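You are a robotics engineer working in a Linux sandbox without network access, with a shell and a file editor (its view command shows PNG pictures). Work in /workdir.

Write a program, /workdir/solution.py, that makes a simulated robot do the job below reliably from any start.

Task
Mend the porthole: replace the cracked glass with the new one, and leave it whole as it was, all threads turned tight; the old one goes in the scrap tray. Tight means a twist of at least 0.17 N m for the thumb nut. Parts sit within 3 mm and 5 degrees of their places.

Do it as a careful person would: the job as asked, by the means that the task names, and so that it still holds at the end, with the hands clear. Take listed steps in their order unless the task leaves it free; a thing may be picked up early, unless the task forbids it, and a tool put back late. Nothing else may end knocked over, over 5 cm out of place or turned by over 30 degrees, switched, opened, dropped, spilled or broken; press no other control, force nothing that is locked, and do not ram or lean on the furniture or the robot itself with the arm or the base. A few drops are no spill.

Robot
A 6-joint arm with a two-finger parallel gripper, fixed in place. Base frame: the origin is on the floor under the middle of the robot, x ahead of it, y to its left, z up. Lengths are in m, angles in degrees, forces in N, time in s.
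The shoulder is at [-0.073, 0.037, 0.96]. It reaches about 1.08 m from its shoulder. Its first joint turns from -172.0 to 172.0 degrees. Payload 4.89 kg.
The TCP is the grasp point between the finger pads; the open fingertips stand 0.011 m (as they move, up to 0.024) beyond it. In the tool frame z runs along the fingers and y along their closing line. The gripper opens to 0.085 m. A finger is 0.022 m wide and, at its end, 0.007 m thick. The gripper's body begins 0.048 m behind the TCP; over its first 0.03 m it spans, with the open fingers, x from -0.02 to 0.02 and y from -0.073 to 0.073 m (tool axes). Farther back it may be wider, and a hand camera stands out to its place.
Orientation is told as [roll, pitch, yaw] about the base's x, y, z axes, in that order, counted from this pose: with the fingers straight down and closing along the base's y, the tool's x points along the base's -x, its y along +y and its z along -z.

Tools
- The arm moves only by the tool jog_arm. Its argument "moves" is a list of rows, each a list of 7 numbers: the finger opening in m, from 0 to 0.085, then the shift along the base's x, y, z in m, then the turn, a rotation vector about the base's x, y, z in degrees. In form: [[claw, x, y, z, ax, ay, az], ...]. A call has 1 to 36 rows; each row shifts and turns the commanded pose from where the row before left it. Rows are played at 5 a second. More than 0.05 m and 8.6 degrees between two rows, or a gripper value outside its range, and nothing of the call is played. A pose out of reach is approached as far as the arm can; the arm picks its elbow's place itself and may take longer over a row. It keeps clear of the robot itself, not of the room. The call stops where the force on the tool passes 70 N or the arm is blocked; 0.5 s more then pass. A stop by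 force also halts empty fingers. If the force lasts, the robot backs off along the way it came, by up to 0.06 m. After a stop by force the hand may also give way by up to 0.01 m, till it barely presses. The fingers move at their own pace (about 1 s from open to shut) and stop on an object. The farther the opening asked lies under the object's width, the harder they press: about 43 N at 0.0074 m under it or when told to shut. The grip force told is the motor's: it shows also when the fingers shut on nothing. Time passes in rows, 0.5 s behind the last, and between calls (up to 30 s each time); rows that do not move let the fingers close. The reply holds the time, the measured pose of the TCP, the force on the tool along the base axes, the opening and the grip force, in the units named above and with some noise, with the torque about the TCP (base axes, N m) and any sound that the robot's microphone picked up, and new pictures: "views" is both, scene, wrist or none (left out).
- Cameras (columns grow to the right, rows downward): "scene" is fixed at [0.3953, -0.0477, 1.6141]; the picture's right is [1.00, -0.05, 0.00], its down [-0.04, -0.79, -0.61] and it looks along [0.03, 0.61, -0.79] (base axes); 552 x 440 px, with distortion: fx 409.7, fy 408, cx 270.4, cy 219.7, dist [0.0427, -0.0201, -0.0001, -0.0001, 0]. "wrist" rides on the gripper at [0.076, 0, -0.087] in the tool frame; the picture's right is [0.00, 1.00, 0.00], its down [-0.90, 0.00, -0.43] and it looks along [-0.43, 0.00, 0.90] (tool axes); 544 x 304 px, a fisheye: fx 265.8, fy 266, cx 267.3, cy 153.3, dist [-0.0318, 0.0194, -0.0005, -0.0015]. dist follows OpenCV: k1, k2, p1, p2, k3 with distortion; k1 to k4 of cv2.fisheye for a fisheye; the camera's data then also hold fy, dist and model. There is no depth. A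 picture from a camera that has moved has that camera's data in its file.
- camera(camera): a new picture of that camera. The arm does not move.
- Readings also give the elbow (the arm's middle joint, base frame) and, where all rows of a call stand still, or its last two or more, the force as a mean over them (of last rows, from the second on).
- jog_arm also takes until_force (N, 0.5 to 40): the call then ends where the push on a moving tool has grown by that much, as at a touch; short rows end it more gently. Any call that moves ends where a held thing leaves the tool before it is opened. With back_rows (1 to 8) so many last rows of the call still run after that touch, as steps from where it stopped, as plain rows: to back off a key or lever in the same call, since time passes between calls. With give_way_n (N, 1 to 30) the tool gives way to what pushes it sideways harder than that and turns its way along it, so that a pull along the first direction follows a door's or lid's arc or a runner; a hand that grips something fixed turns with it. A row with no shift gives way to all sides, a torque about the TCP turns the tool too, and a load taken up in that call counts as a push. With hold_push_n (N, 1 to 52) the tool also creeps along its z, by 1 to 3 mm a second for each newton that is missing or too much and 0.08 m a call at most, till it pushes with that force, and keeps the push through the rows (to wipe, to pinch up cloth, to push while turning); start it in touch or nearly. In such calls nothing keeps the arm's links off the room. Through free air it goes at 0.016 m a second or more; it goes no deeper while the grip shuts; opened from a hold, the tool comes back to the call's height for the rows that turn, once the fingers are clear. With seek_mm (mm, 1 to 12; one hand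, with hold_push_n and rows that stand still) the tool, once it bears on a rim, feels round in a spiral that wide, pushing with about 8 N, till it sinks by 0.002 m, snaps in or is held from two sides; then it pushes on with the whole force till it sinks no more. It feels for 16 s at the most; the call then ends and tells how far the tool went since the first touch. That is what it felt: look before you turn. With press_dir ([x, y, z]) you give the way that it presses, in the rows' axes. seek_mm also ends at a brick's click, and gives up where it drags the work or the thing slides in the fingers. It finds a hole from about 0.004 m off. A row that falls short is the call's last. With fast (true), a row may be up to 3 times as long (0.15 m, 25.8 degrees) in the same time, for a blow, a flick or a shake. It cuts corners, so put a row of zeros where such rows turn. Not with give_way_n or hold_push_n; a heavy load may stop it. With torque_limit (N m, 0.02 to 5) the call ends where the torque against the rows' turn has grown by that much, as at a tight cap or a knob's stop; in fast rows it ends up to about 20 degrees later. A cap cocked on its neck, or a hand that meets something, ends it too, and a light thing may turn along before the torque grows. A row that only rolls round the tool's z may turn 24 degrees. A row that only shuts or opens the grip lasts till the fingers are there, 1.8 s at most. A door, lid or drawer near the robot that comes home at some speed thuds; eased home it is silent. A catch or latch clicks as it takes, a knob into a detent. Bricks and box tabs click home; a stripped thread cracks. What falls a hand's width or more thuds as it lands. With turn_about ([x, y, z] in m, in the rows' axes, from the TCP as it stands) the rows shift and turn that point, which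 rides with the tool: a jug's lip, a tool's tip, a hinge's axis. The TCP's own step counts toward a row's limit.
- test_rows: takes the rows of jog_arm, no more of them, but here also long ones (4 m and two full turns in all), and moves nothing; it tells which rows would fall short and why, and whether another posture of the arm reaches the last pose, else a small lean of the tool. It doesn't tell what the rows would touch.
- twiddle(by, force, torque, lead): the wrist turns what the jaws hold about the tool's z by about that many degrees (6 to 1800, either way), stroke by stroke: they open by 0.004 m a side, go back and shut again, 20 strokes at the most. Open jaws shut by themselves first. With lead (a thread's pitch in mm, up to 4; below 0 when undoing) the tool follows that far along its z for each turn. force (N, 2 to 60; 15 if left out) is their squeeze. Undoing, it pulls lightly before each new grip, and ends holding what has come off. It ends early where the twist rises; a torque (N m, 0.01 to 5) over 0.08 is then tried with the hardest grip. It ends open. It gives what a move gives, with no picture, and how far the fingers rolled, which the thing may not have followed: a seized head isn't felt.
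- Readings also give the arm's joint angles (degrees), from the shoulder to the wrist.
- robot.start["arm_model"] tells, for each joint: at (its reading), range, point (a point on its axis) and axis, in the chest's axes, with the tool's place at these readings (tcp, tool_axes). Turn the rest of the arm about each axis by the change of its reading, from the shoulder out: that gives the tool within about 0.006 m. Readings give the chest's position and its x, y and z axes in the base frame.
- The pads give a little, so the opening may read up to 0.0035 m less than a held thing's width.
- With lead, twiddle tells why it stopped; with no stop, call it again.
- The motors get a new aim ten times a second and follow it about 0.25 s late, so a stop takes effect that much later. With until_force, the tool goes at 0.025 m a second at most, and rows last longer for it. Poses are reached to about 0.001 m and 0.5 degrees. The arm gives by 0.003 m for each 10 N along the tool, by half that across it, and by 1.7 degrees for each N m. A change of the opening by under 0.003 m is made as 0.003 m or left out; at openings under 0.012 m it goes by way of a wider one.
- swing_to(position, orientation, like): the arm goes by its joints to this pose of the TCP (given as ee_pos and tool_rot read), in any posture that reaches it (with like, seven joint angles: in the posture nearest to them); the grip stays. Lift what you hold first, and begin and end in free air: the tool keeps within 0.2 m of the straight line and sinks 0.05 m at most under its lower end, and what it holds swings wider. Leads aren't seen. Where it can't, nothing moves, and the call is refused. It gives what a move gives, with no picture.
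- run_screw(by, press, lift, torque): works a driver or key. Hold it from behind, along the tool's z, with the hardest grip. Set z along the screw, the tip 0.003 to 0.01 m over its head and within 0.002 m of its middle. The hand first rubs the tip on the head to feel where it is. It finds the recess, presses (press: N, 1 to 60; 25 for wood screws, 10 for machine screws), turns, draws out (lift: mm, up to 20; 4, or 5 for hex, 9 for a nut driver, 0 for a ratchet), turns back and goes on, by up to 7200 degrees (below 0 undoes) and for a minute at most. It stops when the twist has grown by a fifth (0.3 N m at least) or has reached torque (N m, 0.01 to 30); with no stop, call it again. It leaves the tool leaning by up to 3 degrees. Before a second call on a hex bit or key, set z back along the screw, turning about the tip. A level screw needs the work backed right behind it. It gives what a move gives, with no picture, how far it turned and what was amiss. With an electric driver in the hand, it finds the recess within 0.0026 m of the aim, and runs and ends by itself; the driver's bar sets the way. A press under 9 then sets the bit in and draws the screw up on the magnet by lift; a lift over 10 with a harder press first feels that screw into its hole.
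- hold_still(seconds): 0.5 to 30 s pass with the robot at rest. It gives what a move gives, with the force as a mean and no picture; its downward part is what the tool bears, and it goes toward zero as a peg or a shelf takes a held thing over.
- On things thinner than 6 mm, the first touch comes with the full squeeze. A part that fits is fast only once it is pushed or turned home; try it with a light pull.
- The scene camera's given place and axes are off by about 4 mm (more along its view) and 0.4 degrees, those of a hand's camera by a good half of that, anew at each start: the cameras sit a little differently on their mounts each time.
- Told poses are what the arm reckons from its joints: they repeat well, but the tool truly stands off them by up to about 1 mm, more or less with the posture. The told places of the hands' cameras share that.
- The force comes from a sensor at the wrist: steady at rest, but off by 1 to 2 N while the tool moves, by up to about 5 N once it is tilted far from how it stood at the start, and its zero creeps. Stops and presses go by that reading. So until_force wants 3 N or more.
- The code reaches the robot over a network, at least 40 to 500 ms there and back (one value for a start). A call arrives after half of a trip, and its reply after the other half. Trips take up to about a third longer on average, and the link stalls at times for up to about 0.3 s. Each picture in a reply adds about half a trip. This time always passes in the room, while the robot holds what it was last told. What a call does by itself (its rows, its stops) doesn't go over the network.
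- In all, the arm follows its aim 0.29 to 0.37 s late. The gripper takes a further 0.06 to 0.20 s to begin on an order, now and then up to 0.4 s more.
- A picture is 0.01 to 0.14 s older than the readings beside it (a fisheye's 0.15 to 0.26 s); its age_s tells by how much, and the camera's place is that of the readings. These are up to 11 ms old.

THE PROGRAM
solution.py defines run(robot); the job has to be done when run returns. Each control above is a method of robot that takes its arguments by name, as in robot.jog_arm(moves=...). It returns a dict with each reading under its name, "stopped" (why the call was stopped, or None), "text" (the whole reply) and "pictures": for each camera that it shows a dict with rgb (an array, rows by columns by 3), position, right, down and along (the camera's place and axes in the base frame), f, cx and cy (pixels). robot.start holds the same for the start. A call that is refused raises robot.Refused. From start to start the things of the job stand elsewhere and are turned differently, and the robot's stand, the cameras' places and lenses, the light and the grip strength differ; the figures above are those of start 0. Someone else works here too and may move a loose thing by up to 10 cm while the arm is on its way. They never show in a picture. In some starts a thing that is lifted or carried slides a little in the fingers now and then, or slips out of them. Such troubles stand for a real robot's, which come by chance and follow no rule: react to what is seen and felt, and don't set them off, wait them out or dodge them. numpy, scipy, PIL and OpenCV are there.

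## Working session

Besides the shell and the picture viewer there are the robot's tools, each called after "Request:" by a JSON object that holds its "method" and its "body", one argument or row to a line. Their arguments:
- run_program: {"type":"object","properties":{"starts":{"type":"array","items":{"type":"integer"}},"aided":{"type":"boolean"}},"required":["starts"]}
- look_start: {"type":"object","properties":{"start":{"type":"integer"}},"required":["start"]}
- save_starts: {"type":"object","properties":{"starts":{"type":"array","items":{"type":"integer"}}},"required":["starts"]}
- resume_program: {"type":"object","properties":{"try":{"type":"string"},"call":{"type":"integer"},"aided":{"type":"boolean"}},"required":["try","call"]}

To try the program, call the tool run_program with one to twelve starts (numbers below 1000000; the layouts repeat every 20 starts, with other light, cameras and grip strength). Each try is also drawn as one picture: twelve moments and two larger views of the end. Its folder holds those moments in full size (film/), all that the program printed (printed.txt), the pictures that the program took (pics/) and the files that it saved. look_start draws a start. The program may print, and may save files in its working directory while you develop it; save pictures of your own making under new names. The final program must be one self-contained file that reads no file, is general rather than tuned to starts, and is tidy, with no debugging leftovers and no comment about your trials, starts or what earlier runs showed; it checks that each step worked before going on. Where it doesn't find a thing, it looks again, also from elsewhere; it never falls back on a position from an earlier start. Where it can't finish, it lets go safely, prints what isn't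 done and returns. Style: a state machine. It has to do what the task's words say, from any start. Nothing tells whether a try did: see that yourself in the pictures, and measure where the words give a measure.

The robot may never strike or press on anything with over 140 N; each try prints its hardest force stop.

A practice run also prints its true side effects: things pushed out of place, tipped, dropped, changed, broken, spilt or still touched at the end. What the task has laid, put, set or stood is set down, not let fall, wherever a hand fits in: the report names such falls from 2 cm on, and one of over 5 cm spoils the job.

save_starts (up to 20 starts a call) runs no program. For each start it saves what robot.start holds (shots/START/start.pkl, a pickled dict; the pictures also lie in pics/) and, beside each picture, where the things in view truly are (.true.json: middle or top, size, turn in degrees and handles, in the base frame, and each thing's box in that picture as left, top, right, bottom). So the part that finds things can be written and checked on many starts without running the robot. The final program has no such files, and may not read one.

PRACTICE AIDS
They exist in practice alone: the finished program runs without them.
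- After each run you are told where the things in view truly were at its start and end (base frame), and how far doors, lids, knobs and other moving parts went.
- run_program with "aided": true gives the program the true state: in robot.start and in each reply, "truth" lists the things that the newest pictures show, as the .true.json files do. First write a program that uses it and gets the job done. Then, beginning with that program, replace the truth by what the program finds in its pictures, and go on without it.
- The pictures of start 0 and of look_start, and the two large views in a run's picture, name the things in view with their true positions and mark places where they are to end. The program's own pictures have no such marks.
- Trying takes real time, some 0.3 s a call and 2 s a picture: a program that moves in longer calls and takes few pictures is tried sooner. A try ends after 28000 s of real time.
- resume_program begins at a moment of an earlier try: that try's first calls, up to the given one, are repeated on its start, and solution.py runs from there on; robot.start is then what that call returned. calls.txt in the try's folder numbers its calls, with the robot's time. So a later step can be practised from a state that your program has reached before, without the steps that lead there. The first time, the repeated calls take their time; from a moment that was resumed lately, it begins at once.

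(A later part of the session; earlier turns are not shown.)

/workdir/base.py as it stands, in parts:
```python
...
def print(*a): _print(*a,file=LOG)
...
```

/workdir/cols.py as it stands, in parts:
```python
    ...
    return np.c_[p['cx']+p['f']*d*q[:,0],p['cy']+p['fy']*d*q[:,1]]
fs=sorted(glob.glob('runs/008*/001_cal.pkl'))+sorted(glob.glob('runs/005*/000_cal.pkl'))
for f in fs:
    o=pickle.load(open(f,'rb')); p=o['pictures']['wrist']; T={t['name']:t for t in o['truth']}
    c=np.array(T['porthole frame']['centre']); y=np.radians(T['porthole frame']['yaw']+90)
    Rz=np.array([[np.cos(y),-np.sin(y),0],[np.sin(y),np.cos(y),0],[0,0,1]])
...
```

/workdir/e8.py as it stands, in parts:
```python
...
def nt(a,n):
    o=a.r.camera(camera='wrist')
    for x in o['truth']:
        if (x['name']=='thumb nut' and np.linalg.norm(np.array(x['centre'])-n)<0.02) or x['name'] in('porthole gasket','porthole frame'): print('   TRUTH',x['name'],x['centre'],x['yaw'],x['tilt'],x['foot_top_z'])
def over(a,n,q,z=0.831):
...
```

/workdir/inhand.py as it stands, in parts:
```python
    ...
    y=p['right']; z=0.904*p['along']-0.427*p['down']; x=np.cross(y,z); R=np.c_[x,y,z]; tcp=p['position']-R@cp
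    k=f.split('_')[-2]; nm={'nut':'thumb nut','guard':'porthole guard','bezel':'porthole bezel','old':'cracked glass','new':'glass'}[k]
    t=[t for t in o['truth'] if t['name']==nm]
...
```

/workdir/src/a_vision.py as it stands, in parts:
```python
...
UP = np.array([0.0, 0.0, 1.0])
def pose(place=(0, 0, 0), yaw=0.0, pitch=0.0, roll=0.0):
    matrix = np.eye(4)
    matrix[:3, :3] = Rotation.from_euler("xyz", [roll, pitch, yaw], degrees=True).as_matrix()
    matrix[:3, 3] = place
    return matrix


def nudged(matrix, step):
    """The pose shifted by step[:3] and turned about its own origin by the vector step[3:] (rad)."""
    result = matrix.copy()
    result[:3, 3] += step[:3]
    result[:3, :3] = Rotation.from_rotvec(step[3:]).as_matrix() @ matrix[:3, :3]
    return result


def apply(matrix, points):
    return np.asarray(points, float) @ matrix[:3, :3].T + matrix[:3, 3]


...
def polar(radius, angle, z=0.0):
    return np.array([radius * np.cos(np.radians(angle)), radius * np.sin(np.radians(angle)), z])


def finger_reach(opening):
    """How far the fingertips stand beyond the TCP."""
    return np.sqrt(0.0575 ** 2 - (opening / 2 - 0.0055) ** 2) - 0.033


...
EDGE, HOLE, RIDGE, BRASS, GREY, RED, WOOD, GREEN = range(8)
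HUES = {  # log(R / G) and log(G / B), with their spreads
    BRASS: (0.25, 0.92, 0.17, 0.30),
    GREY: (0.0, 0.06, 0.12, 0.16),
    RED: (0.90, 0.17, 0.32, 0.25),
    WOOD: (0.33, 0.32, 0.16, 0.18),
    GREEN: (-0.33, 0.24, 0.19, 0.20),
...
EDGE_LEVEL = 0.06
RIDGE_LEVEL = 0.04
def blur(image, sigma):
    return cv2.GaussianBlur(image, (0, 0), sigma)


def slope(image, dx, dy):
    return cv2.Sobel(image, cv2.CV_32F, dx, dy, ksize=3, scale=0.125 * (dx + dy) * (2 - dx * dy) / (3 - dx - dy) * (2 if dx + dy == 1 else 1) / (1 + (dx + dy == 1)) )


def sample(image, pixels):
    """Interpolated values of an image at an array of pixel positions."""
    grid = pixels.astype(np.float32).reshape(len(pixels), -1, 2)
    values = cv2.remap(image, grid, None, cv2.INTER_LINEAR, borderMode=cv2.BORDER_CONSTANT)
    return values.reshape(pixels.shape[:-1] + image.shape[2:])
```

```bash
cd /workdir && python3 - <<'E'
s=open('src/a_vision.py').read()
s=s[:s.index('def slope')]
s+='''def sample(image, pixels):
    """Interpolated values of an image at a two-dimensional array of pixel positions."""
    return cv2.remap(image, pixels.astype(np.float32), None, cv2.INTER_LINEAR)


def box(xs, ys, zs):
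    return np.array([(x, y, z) for x in xs for y in ys for z in zs], float)


def finger_blocks(opening):
    """The corners of convex blocks that cover the fingers, in the tool frame."""
    tip, inner = finger_reach(opening), opening / 2
    pad = box((-0.011, 0.011), (inner, inner + 0.007), (tip, tip - 0.038))
    back = np.vstack([box((-0.008, 0.008), (inner + 0.004, inner + 0.008), (tip - 0.002,)),
                      box((-0.012, 0.012), (inner + 0.004, inner + 0.020), (tip - 0.038,))])
    link = np.vstack([box((-0.020, 0.020), (inner + 0.001, inner + 0.030), (tip - 0.040,)),
                      box((-0.020, 0.020), (0.4 * inner, inner + 0.036), (tip - 0.068,))])
    return [block * (1, side, 1) for block in (pad, back, link) for side in (1, -1)]


class View:
    """A picture with its camera, and the cues in it that shapes are matched against."""

    def __init__(self, picture, mount=np.zeros(6), tool=None, opening=None):
        self.lens = picture
        self.told = np.eye(4)
        self.told[:3] = np.array([picture[k] for k in ("right", "down", "along", "position")]).T
        self.remount(mount)
        self.rgb = picture["rgb"].astype(np.float32)
        self.clear = self.unhidden(tool, opening)
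        self.cues = self.extract_cues()
        self.blurred = {}

    def remount(self, mount):
        """Corrects the told place of the camera by a shift and a turn in its own axes."""
        self.camera = self.told @ nudged(np.eye(4), mount)
        self.eye = self.camera[:3, 3]

    def project(self, points):
        kind = points.dtype
        local = (points - self.eye.astype(kind)) @ self.camera[:3, :3].astype(kind)
        x, y, z = local[..., 0], local[..., 1], local[..., 2]
        k = [float(value) for value in self.lens["dist"]]
        if self.lens["model"] == "fisheye":
            radius = np.sqrt(x * x + y * y) + 1e-9
            angle = np.minimum(np.arctan2(radius, z), 1.5)
            a2 = angle * angle
            scale = angle * (1 + a2 * (k[0] + a2 * (k[1] + a2 * (k[2] + a2 * k[3])))) / radius
        else:
            z = np.maximum(z, 1e-3)
            r2 = np.minimum((x * x + y * y) / (z * z), 1.0)
            scale = (1 + r2 * (k[0] + r2 * k[1])) / z
        return np.stack([self.lens["cx"] + self.lens["f"] * scale * x,
                         self.lens["cy"] + self.lens["fy"] * scale * y], -1)

    def unhidden(self, tool, opening):
        """1 where the picture shows the room; 0 on the fingers, the border and the black corners."""
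        clear = np.zeros(self.rgb.shape[:2], np.uint8)
        clear[3:-3, 3:-3] = 1
        if tool is not None:
            rows, columns = np.indices(clear.shape)
            clear[np.hypot(columns - self.lens["cx"], rows - self.lens["cy"]) > 260] = 0
            for block in finger_blocks(opening):
                corners = apply(tool, block)
                between = (corners[:, None] + corners[None]).reshape(-1, 3) / 2
                hull = cv2.convexHull(np.round(self.project(between)).astype(np.int32))
                cv2.fillConvexPoly(clear, hull, 0)
            clear = cv2.erode(clear, np.ones((5, 5), np.uint8))
        return clear.astype(np.float32)

    def extract_cues(self):
        """Two maps for each kind of cue: a vector for the three kinds of line, a share for hues."""
        smooth = blur(self.rgb, 0.8)
        light = blur(self.rgb.mean(2), 6) + 15
        dy, dx = np.gradient(smooth, axis=(0, 1))
        cues = np.zeros((len(HUES) + 3,) + light.shape + (2,), np.float32)

        def directed(size, first, second):
            return np.dstack([first, second]) * (size / (np.hypot(first, second) + 1e-6))[..., None]

        cues[EDGE] = directed(np.sqrt((dx * dx + dy * dy).mean(2)) / (EDGE_LEVEL * light),
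                              (dx * dx - dy * dy).sum(2), (2 * dx * dy).sum(2))
        cues[HOLE] = np.dstack([dx[..., 0], dy[..., 0]]) / (2 * EDGE_LEVEL * light[..., None])
        wy, wx = np.gradient(smooth.mean(2))
        (xy, xx), yy = np.gradient(wx), np.gradient(wy)[0]
        crest = np.maximum(np.hypot(xx - yy, 2 * xy) - xx - yy, 0) / 2
        cues[RIDGE] = directed(crest / (RIDGE_LEVEL * light), yy - xx, -2 * xy)
        level = np.log(smooth + 3)
        warm, yellow = level[..., 0] - level[..., 1], level[..., 1] - level[..., 2]
        for kind, (u, v, du, dv) in HUES.items():
            distance = ((warm - u) / du) ** 2 + ((yellow - v) / dv) ** 2
            cues[kind, ..., 0] = 1 / (1 + (distance / 2) ** 2)
        return cues

    def spread(self, sigma):
        """The cues, levelled and spread over sigma pixels, as one flat table."""
        if sigma not in self.blurred:
            maps = self.cues.copy()
            for kind in (EDGE, HOLE, RIDGE):
                size = np.linalg.norm(maps[kind], axis=2, keepdims=True)
                wide = blur(maps[kind] * size / (0.5 + size ** 2), sigma) * (1 + sigma)
                maps[kind] = wide / (0.6 + np.linalg.norm(wide, axis=2, keepdims=True))
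            for kind in HUES:
                maps[kind] = blur(maps[kind], sigma * 0.6)
            self.blurred[sigma] = maps.reshape(-1, 2)
        return self.blurred[sigma]


# ---------------------------------------------------------------------------------------------
# Shapes. A shape is a table of marks: place, tangent, the normals of two faces (the mark shows
# when either is turned to the camera) and the kind of cue that is expected there.
# ---------------------------------------------------------------------------------------------
def ring(kind, radius, z, count, face=1, wall=False, centre=(0, 0, 0), span=(0, 360)):
    marks = []
    for angle in span[0] + (np.arange(count) + 0.5) * (span[1] - span[0]) / count:
        out = polar(1, angle)
        sides = [face * UP if face else out, out if wall or not face else face * UP]
        marks.append([*(polar(radius, angle, z) + centre), *polar(face or 1, angle + 90),
                      *sides[0], *sides[1], kind])
    return np.array(marks)


def line(kind, start, end, count):
    start, end = np.array(start, float), np.array(end, float)
    way = (end - start) / np.linalg.norm(end - start)
    return np.array([[*(start + (end - start) * (i + 0.5) / count), *way, *UP, *UP, kind]
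                     for i in range(count)])


def repeated(times, *tables):
    """The marks, copied evenly round the z axis."""
    marks = np.vstack(tables)
    copies = []
    for i in range(times):
        vectors = marks[:, :12].reshape(-1, 4, 3) @ pose(yaw=360 * i / times)[:3, :3].T
        copies.append(np.c_[vectors.reshape(-1, 12), marks[:, 12]])
    return np.vstack(copies)


def cast(marks, poses, view):
    """For each pose and mark: its pixel, the normal of its line there, and whether it faces us."""
    turns, places = poses[:, :3, :3], poses[:, None, :3, 3]
    marks = marks.astype(poses.dtype)
    points = marks[:, :3] @ turns.transpose(0, 2, 1) + places
    pixels = view.project(points)
    ahead = view.project(points + 0.001 * marks[:, 3:6] @ turns.transpose(0, 2, 1)) - pixels
    normals = ahead[..., ::-1] * np.array([-1, 1], poses.dtype)
    normals /= np.sqrt((normals ** 2).sum(-1, keepdims=True)) + 1e-9
    sight = (view.eye.astype(poses.dtype) - places) @ turns - marks[:, :3]
    facing = np.maximum((sight * marks[:, 6:9]).sum(-1), (sight * marks[:, 9:12]).sum(-1))
    return pixels, normals, facing > 0.15 * np.sqrt((sight ** 2).sum(-1))


def probes(kinds, normals):
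    """What the two maps of a cue are multiplied by, for lines with these normals."""
    c, s = normals[..., 0], normals[..., 1]
    first = np.where(kinds == HOLE, c, np.where(kinds > RIDGE, 1, c * c - s * s))
    return first, np.where(kinds == HOLE, s, 2 * c * s)


def rough_match(marks, poses, views, sigma):
    """How well the shape suits the blurred cues of the views, for many poses at once."""
    kinds = marks[:, 12].astype(int)
    groups = np.c_[kinds <= RIDGE, kinds > RIDGE].astype(np.float32)
    total, count = np.zeros((2, len(poses), 2), np.float32)
    for view in views:
        height, width = view.clear.shape
        for start in range(0, len(poses), 2000):
            batch = slice(start, start + 2000)
            pixels, normals, facing = cast(marks, poses[batch].astype(np.float32), view)
            index = (np.clip(pixels[..., 1] + 0.5, 0, height - 1).astype(int) * width
                     + np.clip(pixels[..., 0] + 0.5, 0, width - 1).astype(int))
            cue = view.spread(sigma)[index + kinds * height * width]
            first, second = probes(kinds, normals)
            clear = view.clear.ravel()[index] * facing
            total[batch] += (clear * (cue[..., 0] * first + cue[..., 1] * second)) @ groups
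            count[batch] += (0.4 * facing + 0.6 * clear) @ groups
    lines, hues = (total / (count + 1)).T
    return (lines + 0.15) * (hues + 0.15) if groups[:, 1].any() else lines


def trace(marks, where, view, reach):
    """Looks across each line mark for its line. Gives the marks, line points, normals, strengths."""
    marks = marks[marks[:, 12] <= RIDGE]
    pixels, normals, facing = (array[0] for array in cast(marks, where[None], view))
    shown = facing & (sample(view.clear, pixels[None])[0] > 0.99)
    marks, pixels, normals = marks[shown], pixels[shown], normals[shown]
    offsets = np.arange(-reach - 1, reach + 1.01, 0.5)
    profile = np.zeros((len(marks), len(offsets)))
    for kind in np.unique(marks[:, 12]).astype(int):
        own = marks[:, 12] == kind
        cue = sample(view.cues[kind], pixels[own, None] + offsets[:, None] * normals[own, None])
        first, second = probes(kind, normals[own, None])
        profile[own] = np.maximum(cue[..., 0] * first + cue[..., 1] * second, 0)
    before, middle, after = profile[:, :-4], profile[:, 2:-2], profile[:, 4:]
    crest = (middle >= profile[:, 1:-3]) & (middle >= profile[:, 3:-1])
    strength = crest * middle ** 2 / (0.3 + middle ** 2)
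    rank = strength * middle ** 0.3 * np.exp(-0.5 * (offsets[2:-2] / reach) ** 2)
    best = (np.arange(len(marks)), rank.argmax(1))
    bend = np.maximum(2 * middle[best] - before[best] - after[best], 1e-6)
    shift = offsets[2:-2][best[1]] + np.clip((after[best] - before[best]) / (2 * bend), -0.6, 0.6)
    return marks, pixels + shift[:, None] * normals, normals, strength[best]


def adjust(marks, place, views, spreads, reaches=(3, 2, 2, 1.5, 1.5)):
    """Least-squares fit of a shape's lines. place(x) gives the pose for the unknowns x, which are
    expected to lie within their spreads of zero; it may also move the cameras."""
    x = np.zeros(len(spreads))
    for reach in reaches:
        found = [trace(marks, place(x * spreads), view, reach) for view in views]

        def misses(x):
            where = place(x * spreads)
            return np.concatenate([((view.project(apply(where, own[:, :3])) - points) * normals).sum(1)
                                   for view, (own, points, normals, _) in zip(views, found)])

        miss = misses(x)
        slopes = np.array([misses(x + step) - miss for step in 0.01 * np.eye(len(x))]).T / 0.01
        strengths = np.concatenate([entry[3] for entry in found])
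        step = np.zeros(len(x))
        for _ in range(4):
            weights = strengths / (1 + ((miss + slopes @ step) / (0.4 * reach)) ** 2) ** 2
            step = -np.linalg.solve(slopes.T @ (slopes * weights[:, None]) + np.eye(len(x)),
                                    slopes.T @ (miss * weights) + x)
        x += step
    return x * spreads


def agreement(marks, where, views):
    """The share of the shape's lines that the views bear out at this pose, lessened where its
    hues are wrong or little of it shows."""
    lines, hues = [], []
    tinted = marks[marks[:, 12] > RIDGE]
    for view in views:
        own, points, _, strength = trace(marks, where, view, 2)
        miss = np.linalg.norm(view.project(apply(where, own[:, :3])) - points, axis=1)
        lines.extend(strength / (1 + miss ** 4))
        pixels, _, facing = (array[0] for array in cast(tinted, where[None], view))
        for kind, pixel in zip(tinted[facing, 12].astype(int), pixels[facing, None, None]):
            if sample(view.clear, pixel)[0, 0] > 0.99:
                hues.append(sample(view.cues[kind], pixel)[0, 0, 0])
    enough = 0.3 * (len(marks) - len(tinted))
    return sum(lines) / max(len(lines), enough) * min(1.0, np.mean(hues) / 0.6 if hues else 1.0)


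def refine(marks, guess, views, shift=(0.005, 0.005, 0.005), turn=(8, 8, 8)):
    """The pose near the guess that fits best, and its agreement."""
    spreads = np.r_[shift, np.radians(turn)]
    where = nudged(guess, adjust(marks, lambda x: nudged(guess, x), views, spreads))
    return where, agreement(marks, where, views)
'''
open('src/a_vision.py','w').write(s)
E
cat > dev.py <<'E'
import pickle,glob,sys,time,numpy as np,cv2
np.set_printoptions(precision=4,suppress=True,linewidth=170)
for f in sorted(glob.glob('/workdir/src/*.py')): exec(compile(open(f).read(),f,'exec'))
def load(f,mount=np.zeros(6),w=0.085):
    f=sorted(glob.glob(f))[0]
    o=pickle.load(open(f,'rb')); p=o['pictures']['wrist']
    if 'tool' in o: tool,w=o['tool'],o['opening']
    else:
        y=p['right']; z=0.903*p['along']-0.430*p['down']; z/=np.linalg.norm(z); x=np.cross(y,z); tool=np.eye(4); tool[:3,:3]=np.c_[x,y,z]; tool[:3,3]=p['position']-tool[:3,:3]@[0.076,0,-0.0865]
    v=View(p,mount,tool,w); v.truth=o.get('truth',[]); v.tool=tool; v.name=f; return v
def tru(v,name): return [t for t in v.truth if t['name']==name]
def draw(v,items=(),sc=2,mask=True,crop=None):
    im=cv2.resize(np.clip(v.rgb[:,:,::-1]*(110/v.rgb.mean()),0,255).astype(np.uint8),None,fx=sc,fy=sc,interpolation=cv2.INTER_CUBIC)
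    if mask:
        cs,_=cv2.findContours(cv2.resize(v.clear,None,fx=sc,fy=sc).astype(np.uint8),cv2.RETR_LIST,cv2.CHAIN_APPROX_SIMPLE); cv2.drawContours(im,cs,-1,(255,255,0),1)
    for marks,T in items:
        px,n,fa=(a[0] for a in cast(marks,T[None],v))
        for p,k,f in zip(px,marks[:,12],fa):
            if f: cv2.circle(im,tuple(np.round(((p+.5)*sc-.5)*16).astype(int)),20,[(255,0,255),(0,0,255),(255,0,0),(255,255,255)][min(3,int(k))],-1,cv2.LINE_AA,4)
    if crop is not None:
        c=(v.project(np.array(crop[0],float))*sc).astype(int); h=crop[1]*sc
        im=cv2.getRectSubPix(im,(2*h,2*h),(float(c[0]),float(c[1])))
    return im
def mont(ims,cols,out='v/a.png'):
    H=max(i.shape[0] for i in ims);W=max(i.shape[1] for i in ims)
    ims=[cv2.copyMakeBorder(i,0,H-i.shape[0],0,W-i.shape[1],0) for i in ims]
    while len(ims)%cols: ims.append(ims[0]*0)
    cv2.imwrite(out,np.vstack([np.hstack(ims[i:i+cols]) for i in range(0,len(ims),cols)]))
E
cat > t1.py <<'E'
exec(open('dev.py').read())
def frame(d):
    rf,zf,hw,zw,rh=0.0705+d[0],0.028+d[1],0.085+d[2],0.021+d[3],0.0033+d[4]
    return np.vstack([ring(EDGE,rf,zf,72),repeated(4,line(EDGE,(hw,-.075,zw),(hw,.075,zw),16)),repeated(3,ring(HOLE,rh,0.074,10,centre=(0.047,0,0))),ring(EDGE,0.0078,0.076,12)])
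vs=[load(f) for f in sorted(glob.glob('runs/008_start152/00[0-5]*.pkl'))]
t=tru(vs[1],'porthole frame')[0]; T0=pose([*t['centre'][:2],0.74],t['yaw']+90); M=frame(np.zeros(5))
def place(x):
    for v in vs: v.remount(x[:6])
    return nudged(T0,[x[6],x[7],0,0,0,x[8]])
x=adjust(M,place,vs,np.r_[[.003]*3,[.006]*3,.003,.003,.03],(6,5,4,3,2,2,1.5,1.5)); T=place(x); print(x*1000,agreement(M,T,vs))
mont([draw(v,[(M,T)],1.5) for v in vs[1:5]]+[draw(load('runs/008_start152/052*',x[:6],.0245),[],1.5),draw(load('runs/008_start152/042*',x[:6],.06),[],1.5)],2)
E
python3 t1.py
```

```text
[ 0.0873  2.254   3.2081 -2.9735  1.8416 -1.4782  1.9767 -0.3607 -6.3389] 0.5537755463004276
```

View /workdir/v/a.png

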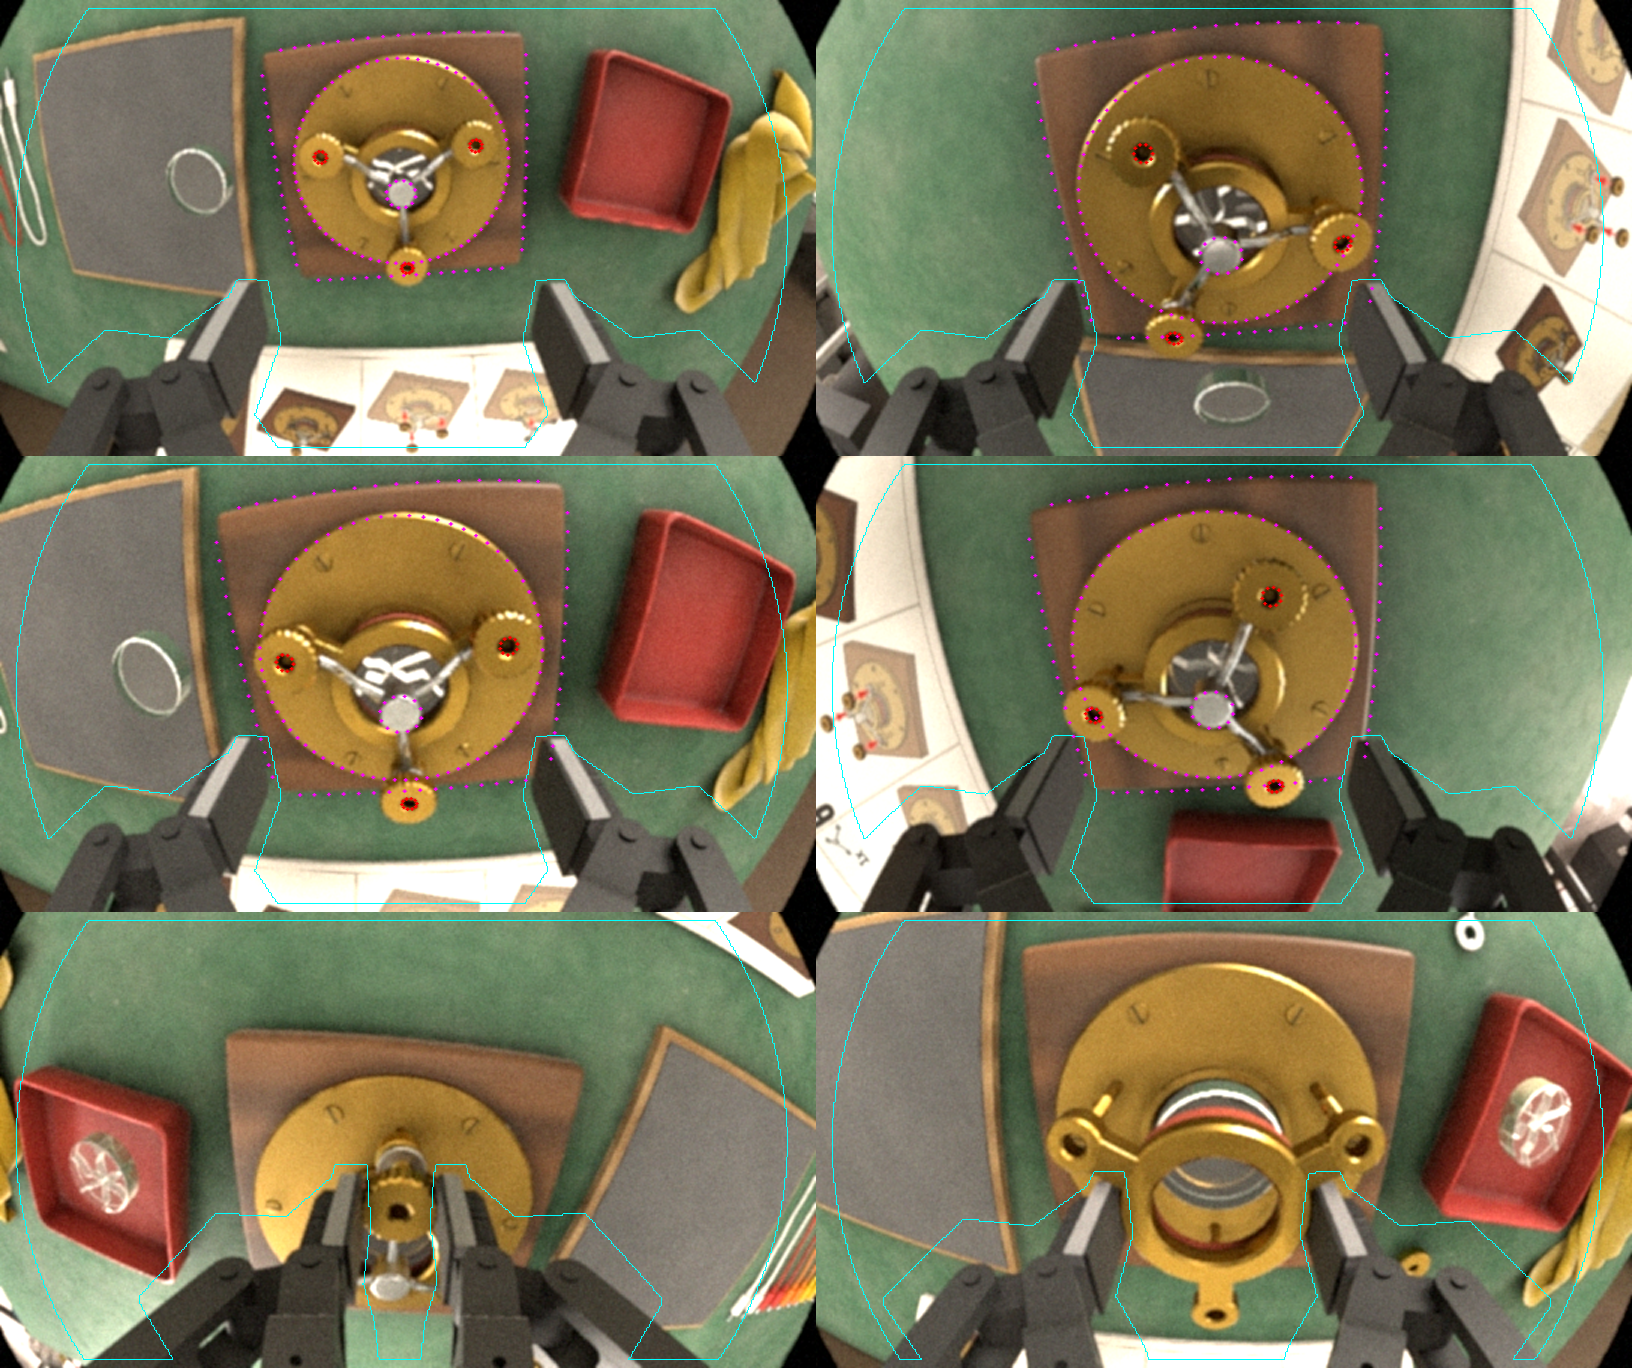

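```bash
cd /workdir && python3 - <<'E'
s=open('src/a_vision.py').read()
a=s.index('    pad = box(');b=s.index('    return [block')
s=s[:a]+'''    pad = box((-0.011, 0.011), (inner + 0.0005, inner + 0.007), (tip, tip - 0.038))
    back = np.vstack([box((-0.008, 0.008), (inner + 0.004, inner + 0.007), (tip - 0.012,)),
                      box((-0.010, 0.010), (inner + 0.004, inner + 0.017), (tip - 0.034,))])
    link = np.vstack([box((-0.014, 0.014), (inner + 0.001, inner + 0.024), (tip - 0.037,)),
                      box((-0.016, 0.016), (0.5 * inner + 0.008, inner + 0.026), (tip - 0.068,))])
'''+s[b:]
open('src/a_vision.py','w').write(s)
E
cat > t2.py <<'E'
exec(open('dev.py').read())
from scipy.optimize import least_squares
def frame(d):
    rf,zf,hw,zw,rh,rs,rhub=np.array([0.0705,0.028,0.085,0.016,0.0033,0.047,0.0078])+d
    return np.vstack([ring(EDGE,rf,zf,72),repeated(4,line(EDGE,(hw,-.07,zw),(hw,.07,zw),16)),repeated(3,ring(HOLE,rh,0.074,10,centre=(rs,0,0))),ring(EDGE,rhub,0.076,12)])
for d in sorted(glob.glob('runs/008*'))+sorted(glob.glob('runs/005*')):
    vs=[load(f) for f in sorted(glob.glob(d+'/00[0-5]*.pkl'))]
    t=tru(vs[1],'porthole frame')[0]; T0=pose([*t['centre'][:2],0.74],t['yaw']+90)
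    sp=np.r_[[.003]*3,[.006]*3,.003,.003,.03,[.005]*7]; x=np.zeros(len(sp))
    def place(x):
        for v in vs: v.remount(x[:6])
        return nudged(T0,[x[6],x[7],0,0,0,x[8]]),frame(x[9:])
    for reach in (7,5,4,3,2,2,1.5):
        T,M=place(x*sp); M=np.c_[M,np.arange(len(M))]
        F=[trace(M,T,v,reach) for v in vs]
        def res(x):
            T,M=place(x*sp)
            return np.r_[np.concatenate([((v.project(apply(T,M[o[:,13].astype(int),:3]))-p)*n).sum(1)*np.sqrt(s) for v,(o,p,n,s) in zip(vs,F)]),x*0.3]
        r=least_squares(res,x,loss='cauchy',f_scale=0.25*reach,diff_step=None,max_nfev=6); x=r.x
    T,M=place(x*sp); print(d[5:].ljust(13),np.round(x*sp*1000,1),'%.2f'%agreement(M,T,vs),'%.2f'%np.median(abs(r.fun)))
E
time python3 t2.py
```

```text
008_start110  [-0.8  0.4 -4.7 -0.6 -0.9 -2.9 -1.7 -1.1  9.9 -0.1  1.  -0.6  2.4  0.2 -0.2 -0.2] 0.78 0.22
008_start131  [-0.6  0.8  0.8 -2.  -2.3  1.9 -2.2  0.2  2.3  0.2  0.8 -0.4  2.5  0.   0.  -0.1] 0.75 0.25
008_start137  [-0.3  0.9 -4.9 -0.6  0.5 -6.5 -0.6  1.2  2.5  0.2  1.  -0.5  2.7  0.1  0.2 -0.1] 0.76 0.24
008_start152  [ 0.5  2.4  3.4 -3.8  0.1 -2.7  1.8 -0.2 -4.6  0.1  0.7 -0.7  2.6 -0.2 -0.2 -0.1] 0.74 0.27
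008_start168  [ 0.9 -2.9 -1.3  2.7  3.4 -8.8 -0.7  1.8 -5.1  0.   0.8 -0.5  2.4  0.   0.  -0.2] 0.75 0.23
008_start181  [ 1.1  1.6 -1.1  2.7 -0.2 -1.9  1.4  1.2 -8.9 -0.   0.8 -0.5  2.3  0.  -0.1 -0.2] 0.76 0.24
008_start22   [-0.8  1.9 -3.1 -0.3 10.8  0.5 -0.   0.4  0.7  0.3  0.8 -0.3  2.4 -0.   0.1 -0.1] 0.73 0.25
008_start43   [ -0.1   1.9   0.6   3.    7.5 -10.3  -0.4  -0.7   8.2   0.5  -0.8  -0.9   2.3  -0.2  -0.5  -0.3] 0.77 0.28
008_start65   [ 0.1  2.2 -2.6  1.8  3.6 -1.1 -1.5 -0.4  5.4  0.2  0.5 -0.3  2.3  0.2  0.1 -0.4] 0.76 0.24
008_start87   [-1.1  0.3 -4.6 -2.9  6.6  0.2 -1.6 -0.9 10.5  0.2  0.8 -0.2  2.4  0.2  0.1 -0.2] 0.78 0.22
005_start0    [-0.6  1.6 -4.3  5.5 -0.8 -0.4 -0.7  1.3 -5.6  3.8 -2.5  3.9 -1.   0.2  2.2  0.1] 0.76 0.26
005_start13   [ -1.   -0.4 -10.7   6.9   7.3   1.8   0.6   1.   -2.1   4.9  -3.2   5.3  -2.1   0.2   2.9   0.4] 0.74 0.24
005_start6    [ 1.3 -0.3 -1.9  1.1  1.   1.8  0.3  0.5  5.7  1.4 -0.2  1.4  1.  -0.   0.9 -0. ] 0.73 0.18
005_start9    [-1.4  1.5 -4.   8.5 -0.3  0.1 -0.8 -1.  -9.9  0.4 -0.6 -0.5  1.9 -0.1 -0.3 -0.2] 0.71 0.34
real	0m24.265s
user	0m44.517s
sys	0m0.400s
```

```bash
cd /workdir && cat >> dev.py <<'E'
import os
def calib(d):
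    key='/workdir/v/cal_'+d.replace('/','_')+'.npy'
    if os.path.exists(key): return np.load(key)
    M=np.vstack([ring(EDGE,.0706,.0288,72),repeated(4,line(EDGE,(.0845,-.07,.0184),(.0845,.07,.0184),16)),repeated(3,ring(HOLE,.0033,0.074,10,centre=(.047,0,0))),ring(EDGE,.0076,0.076,12)])
    vs=[load(f) for f in sorted(glob.glob(d+'/00[0-5]*.pkl'))]
    t=tru(vs[1],'porthole frame')[0]; T0=pose([*t['centre'][:2],0.74],t['yaw']+90)
    def place(x):
        for v in vs: v.remount(x[:6])
        return nudged(T0,[x[6],x[7],0,0,0,x[8]])
    x=adjust(M,place,vs,np.r_[[.003]*3,[.006]*3,.003,.003,.03],(6,5,4,3,2,2,1.5,1.5)); np.save(key,x); return x
def tpose(t,z=None):
    c=np.array(t['centre'],float); y=t['yaw']+90
    if t['name'] in('porthole bezel','porthole guard'): c=c-polar(0.01175,y)
    if z is not None: c[2]=z
    return pose(c,y)
from scipy.optimize import least_squares
def dims(make,d0,T0,vs,sp=(.003,.003,.0005,.01,.01,.03),reaches=(4,3,2,2,1.5),ds=0.002):
    d0=np.array(d0); sp=np.r_[sp,[ds]*len(d0)]; x=np.zeros(len(sp))
    place=lambda x:(nudged(T0,x[:6]),make(*(d0+x[6:])))
    for reach in reaches:
        T,M=place(x*sp); M=np.c_[M,np.arange(len(M))]; F=[trace(M,T,v,reach) for v in vs]
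        def res(x):
            T,M=place(x*sp)
            return np.r_[np.concatenate([((v.project(apply(T,M[o[:,13].astype(int),:3]))-p)*n).sum(1)*np.sqrt(s) for v,(o,p,n,s) in zip(vs,F)]),x*0.3]
        x=least_squares(res,x,loss='cauchy',f_scale=0.25*reach,max_nfev=6).x
    T,M=place(x*sp); print(vs[0].name[5:].ljust(36),np.round((x*sp)[:6]*1000,1),np.round(1000*(d0+(x*sp)[6:]),1),'%.2f'%agreement(M,T,vs)); return M,T
E
cat > t3.py <<'E'
exec(open('dev.py').read())
ims=[]
def nut(ro,rh,zb): return np.vstack([ring(EDGE,ro,0.007,24,wall=True),ring(HOLE,rh,0.007,10),ring(EDGE,ro,zb,24,face=-1,wall=True)])
def guard(re,rh,rs,hub,zh): return np.vstack([repeated(3,ring(EDGE,re,0.004,12,centre=(rs,0,0),span=(-150,150)),ring(HOLE,rh,0.004,8,centre=(rs,0,0))),ring(EDGE,hub,zh,12)])
def bezel(ro,ri,rl,rh,rs,hw): return np.vstack([ring(EDGE,ri,0.009,30),repeated(3,ring(EDGE,ro,0.009,10,span=(15,105)),ring(EDGE,rl,0.009,10,centre=(rs,0,0),span=(-130,130)),ring(HOLE,rh,0.009,8,centre=(rs,0,0)),line(EDGE,(.031,hw,.009),(.040,hw,.009),2),line(EDGE,(.031,-hw,.009),(.040,-hw,.009),2))])
def glass(r,z): return ring(RIDGE,r,z,48)
for d,names in(('runs/008_start152',['nut','guard','bezel','glass']),('runs/008_start181',['nut','glass'])):
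  m=calib(d)[:6]
  for k in names:
    for f in sorted(glob.glob(d+f'/*{k}_near.pkl'))[:2]:
        n=int(f.split('/')[-1][:3]); vs=[load(f,m),load(d+'/%03d*'%(n-1),m)]
        nm={'nut':'thumb nut','guard':'porthole guard','bezel':'porthole bezel','glass':'glass'}[k]
        t=min(tru(vs[0],nm),key=lambda t:np.linalg.norm(t['centre']-vs[0].tool[:3,3]))
        T0=tpose(t,None if k in('nut','glass') else t['foot_top_z'][0]); T0[:2,3]+=calib(d)[6:8]
        M,T=dims(*{'nut':(nut,[.0122,.0033,0.]),'guard':(guard,[.008,.0035,.047,.0076,.02]),'bezel':(bezel,[.03,.02,.008,.0033,.047,.004]),'glass':(glass,[.0255,.008])}[k],T0,vs)
        ims.append(draw(vs[0],[(M,T)],4,crop=(T[:3,3],50 if k!='x' else 30)) if k=='nut' else draw(vs[0],[(M,T)],2,crop=(T[:3,3],100)))
d='runs/005_start0'; m=calib(d)[:6]; v=load(d+'/021*',m,.072); t=tru(v,'porthole bezel')[0]
M,T=dims(bezel,[.03,.02,.008,.0033,.047,.004],tpose(t,t['foot_top_z'][0]),[v]); ims.append(draw(v,[(M,T)],2,crop=(T[:3,3],100)))
mont(ims,3)
E
time python3 t3.py
```

```text
008_start152/050_nut_near.pkl        [  0.8  -1.2  -1.4 -61.5  -5.9   0.9] [12.2  3.3  6.4] 0.91
008_start152/057_nut_near.pkl        [   0.    -1.1   -0.5 -121.7 -101.2    0.4] [12.   3.   7.1] 0.90
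008_start152/045_guard_near.pkl      [-0.2  0.  -0.2 -1.5 -5.1 -8.5] [ 8.9  3.2 46.8  7.7 20. ] 0.90
008_start152/040_bezel_near.pkl      [ -0.2   0.1  -0.9 -29.2 -14.7  -5.3] [29.6 19.9  8.9  3.5 47.   6.2] 0.86
008_start152/034_glass_near.pkl      [-7.  -0.9  0.   2.7  2.7  0. ] [23.1 20. ] 0.68
008_start181/050_nut_near.pkl        [ -0.1  -0.6   0.3 -65.5 -75.6  -0.4] [12.   3.2  6.8] 0.88
008_start181/057_nut_near.pkl        [   0.4   -0.6   -0.3   -3.3 -113.5   -1.5] [12.   3.1  6.6] 0.90
008_start181/034_glass_near.pkl      [-7.5 -1.6  0.  -0.1 -2.5  0. ] [22.9 21.5] 0.74
005_start0/021_laid.pkl              [ -0.7   2.   -0.  -17.3  -3.   -3.7] [29.4 19.9  8.8  3.7 46.8  6.1] 0.83
real	0m4.651s
user	0m4.573s
sys	0m0.214s
```

View /workdir/v/a.png

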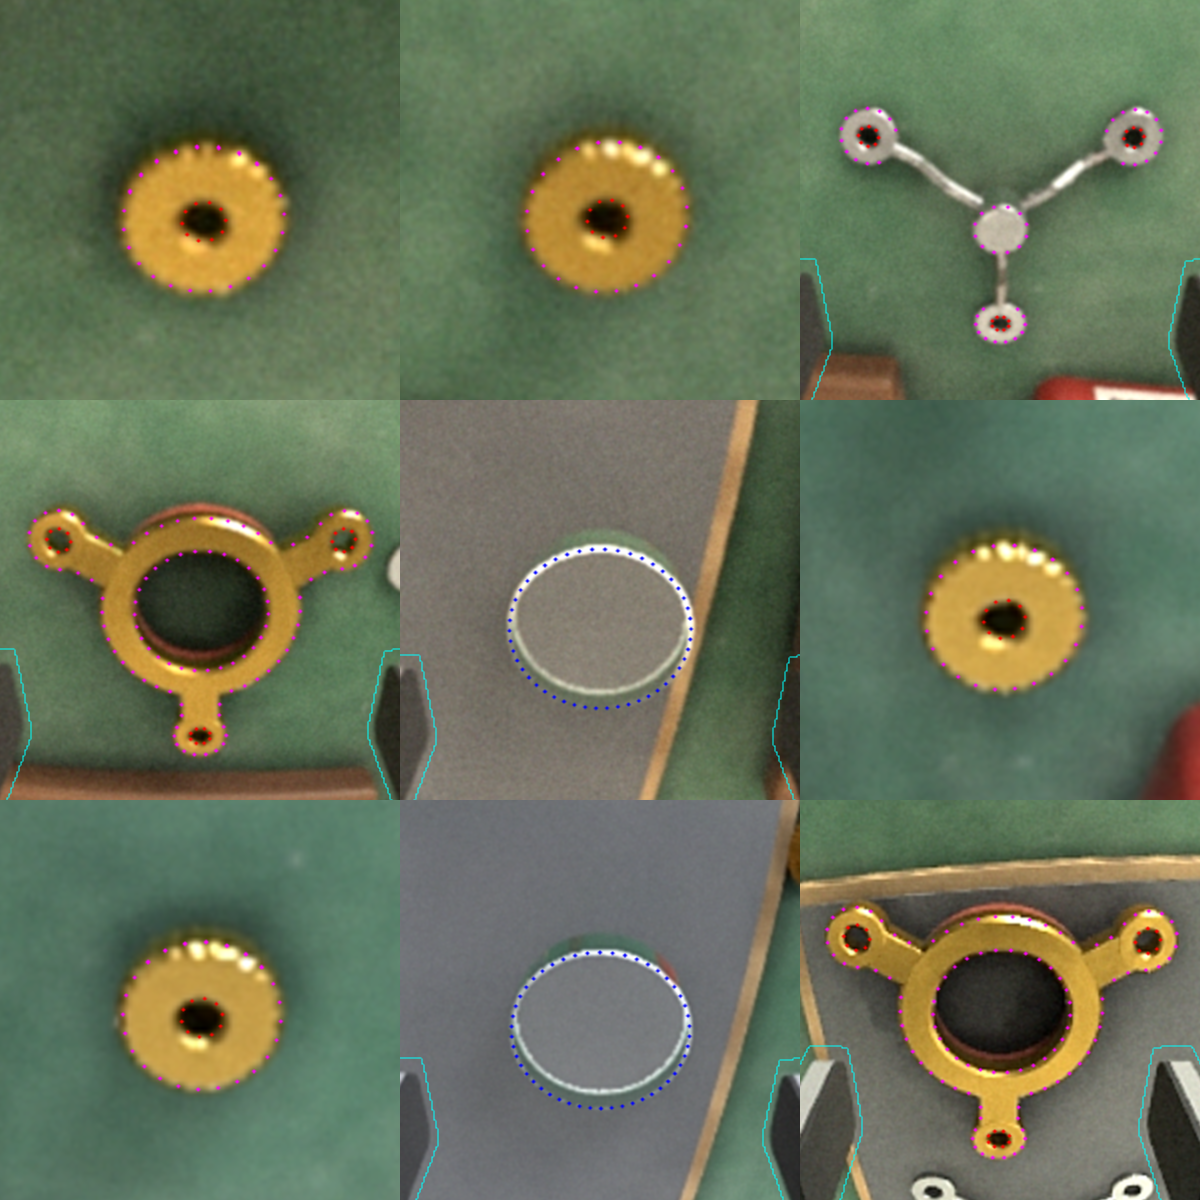

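```bash
cd /workdir && cat > t4.py <<'E'
exec(open('dev.py').read())
ims=[]
for d in ['137','168','22','43','110']:
  d='runs/008_start'+d; c=calib(d); m=c[:6]
  for n in ['000','006','007','008','010']:
    v=load(d+'/'+n+'*',m); t=tru(v,'glass')
    if not t: ims.append(np.zeros((320,320,3),np.uint8)); continue
    t=t[0]; T=tpose(t); T[:2,3]+=c[6:8]
    it=[(np.vstack([ring(EDGE,.026,.008,12),ring(HOLE,.026,-.008,12)]),T)] if t['tilt']==0 else []
    ims.append(draw(v,it,4 if n!='010' else 2,crop=(T[:3,3],40 if n!='010' else 80),mask=False))
  print(t)
mont(ims,5)
E
python3 t4.py
```

```text
{'name': 'glass', 'centre': [0.676, 0.403, 0.758], 'size': [0.052, 0.052, 0.016], 'yaw': -72.0, 'tilt': 0, 'foot_top_z': [0.75, 0.766]}
{'name': 'glass', 'centre': [0.65, 0.243, 0.758], 'size': [0.052, 0.052, 0.016], 'yaw': -75.0, 'tilt': 0, 'foot_top_z': [0.75, 0.766]}
{'name': 'glass', 'centre': [0.557, 0.308, 0.755], 'size': [0.052, 0.052, 0.016], 'yaw': -69.0, 'tilt': 17, 'foot_top_z': [0.738, 0.773]}
{'name': 'glass', 'centre': [0.513, 0.438, 0.756], 'size': [0.052, 0.052, 0.016], 'yaw': 106.0, 'tilt': 18, 'foot_top_z': [0.738, 0.773]}
{'name': 'glass', 'centre': [0.543, 0.343, 0.757], 'size': [0.052, 0.052, 0.016], 'yaw': 120.0, 'tilt': 18, 'foot_top_z': [0.738, 0.776]}
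```

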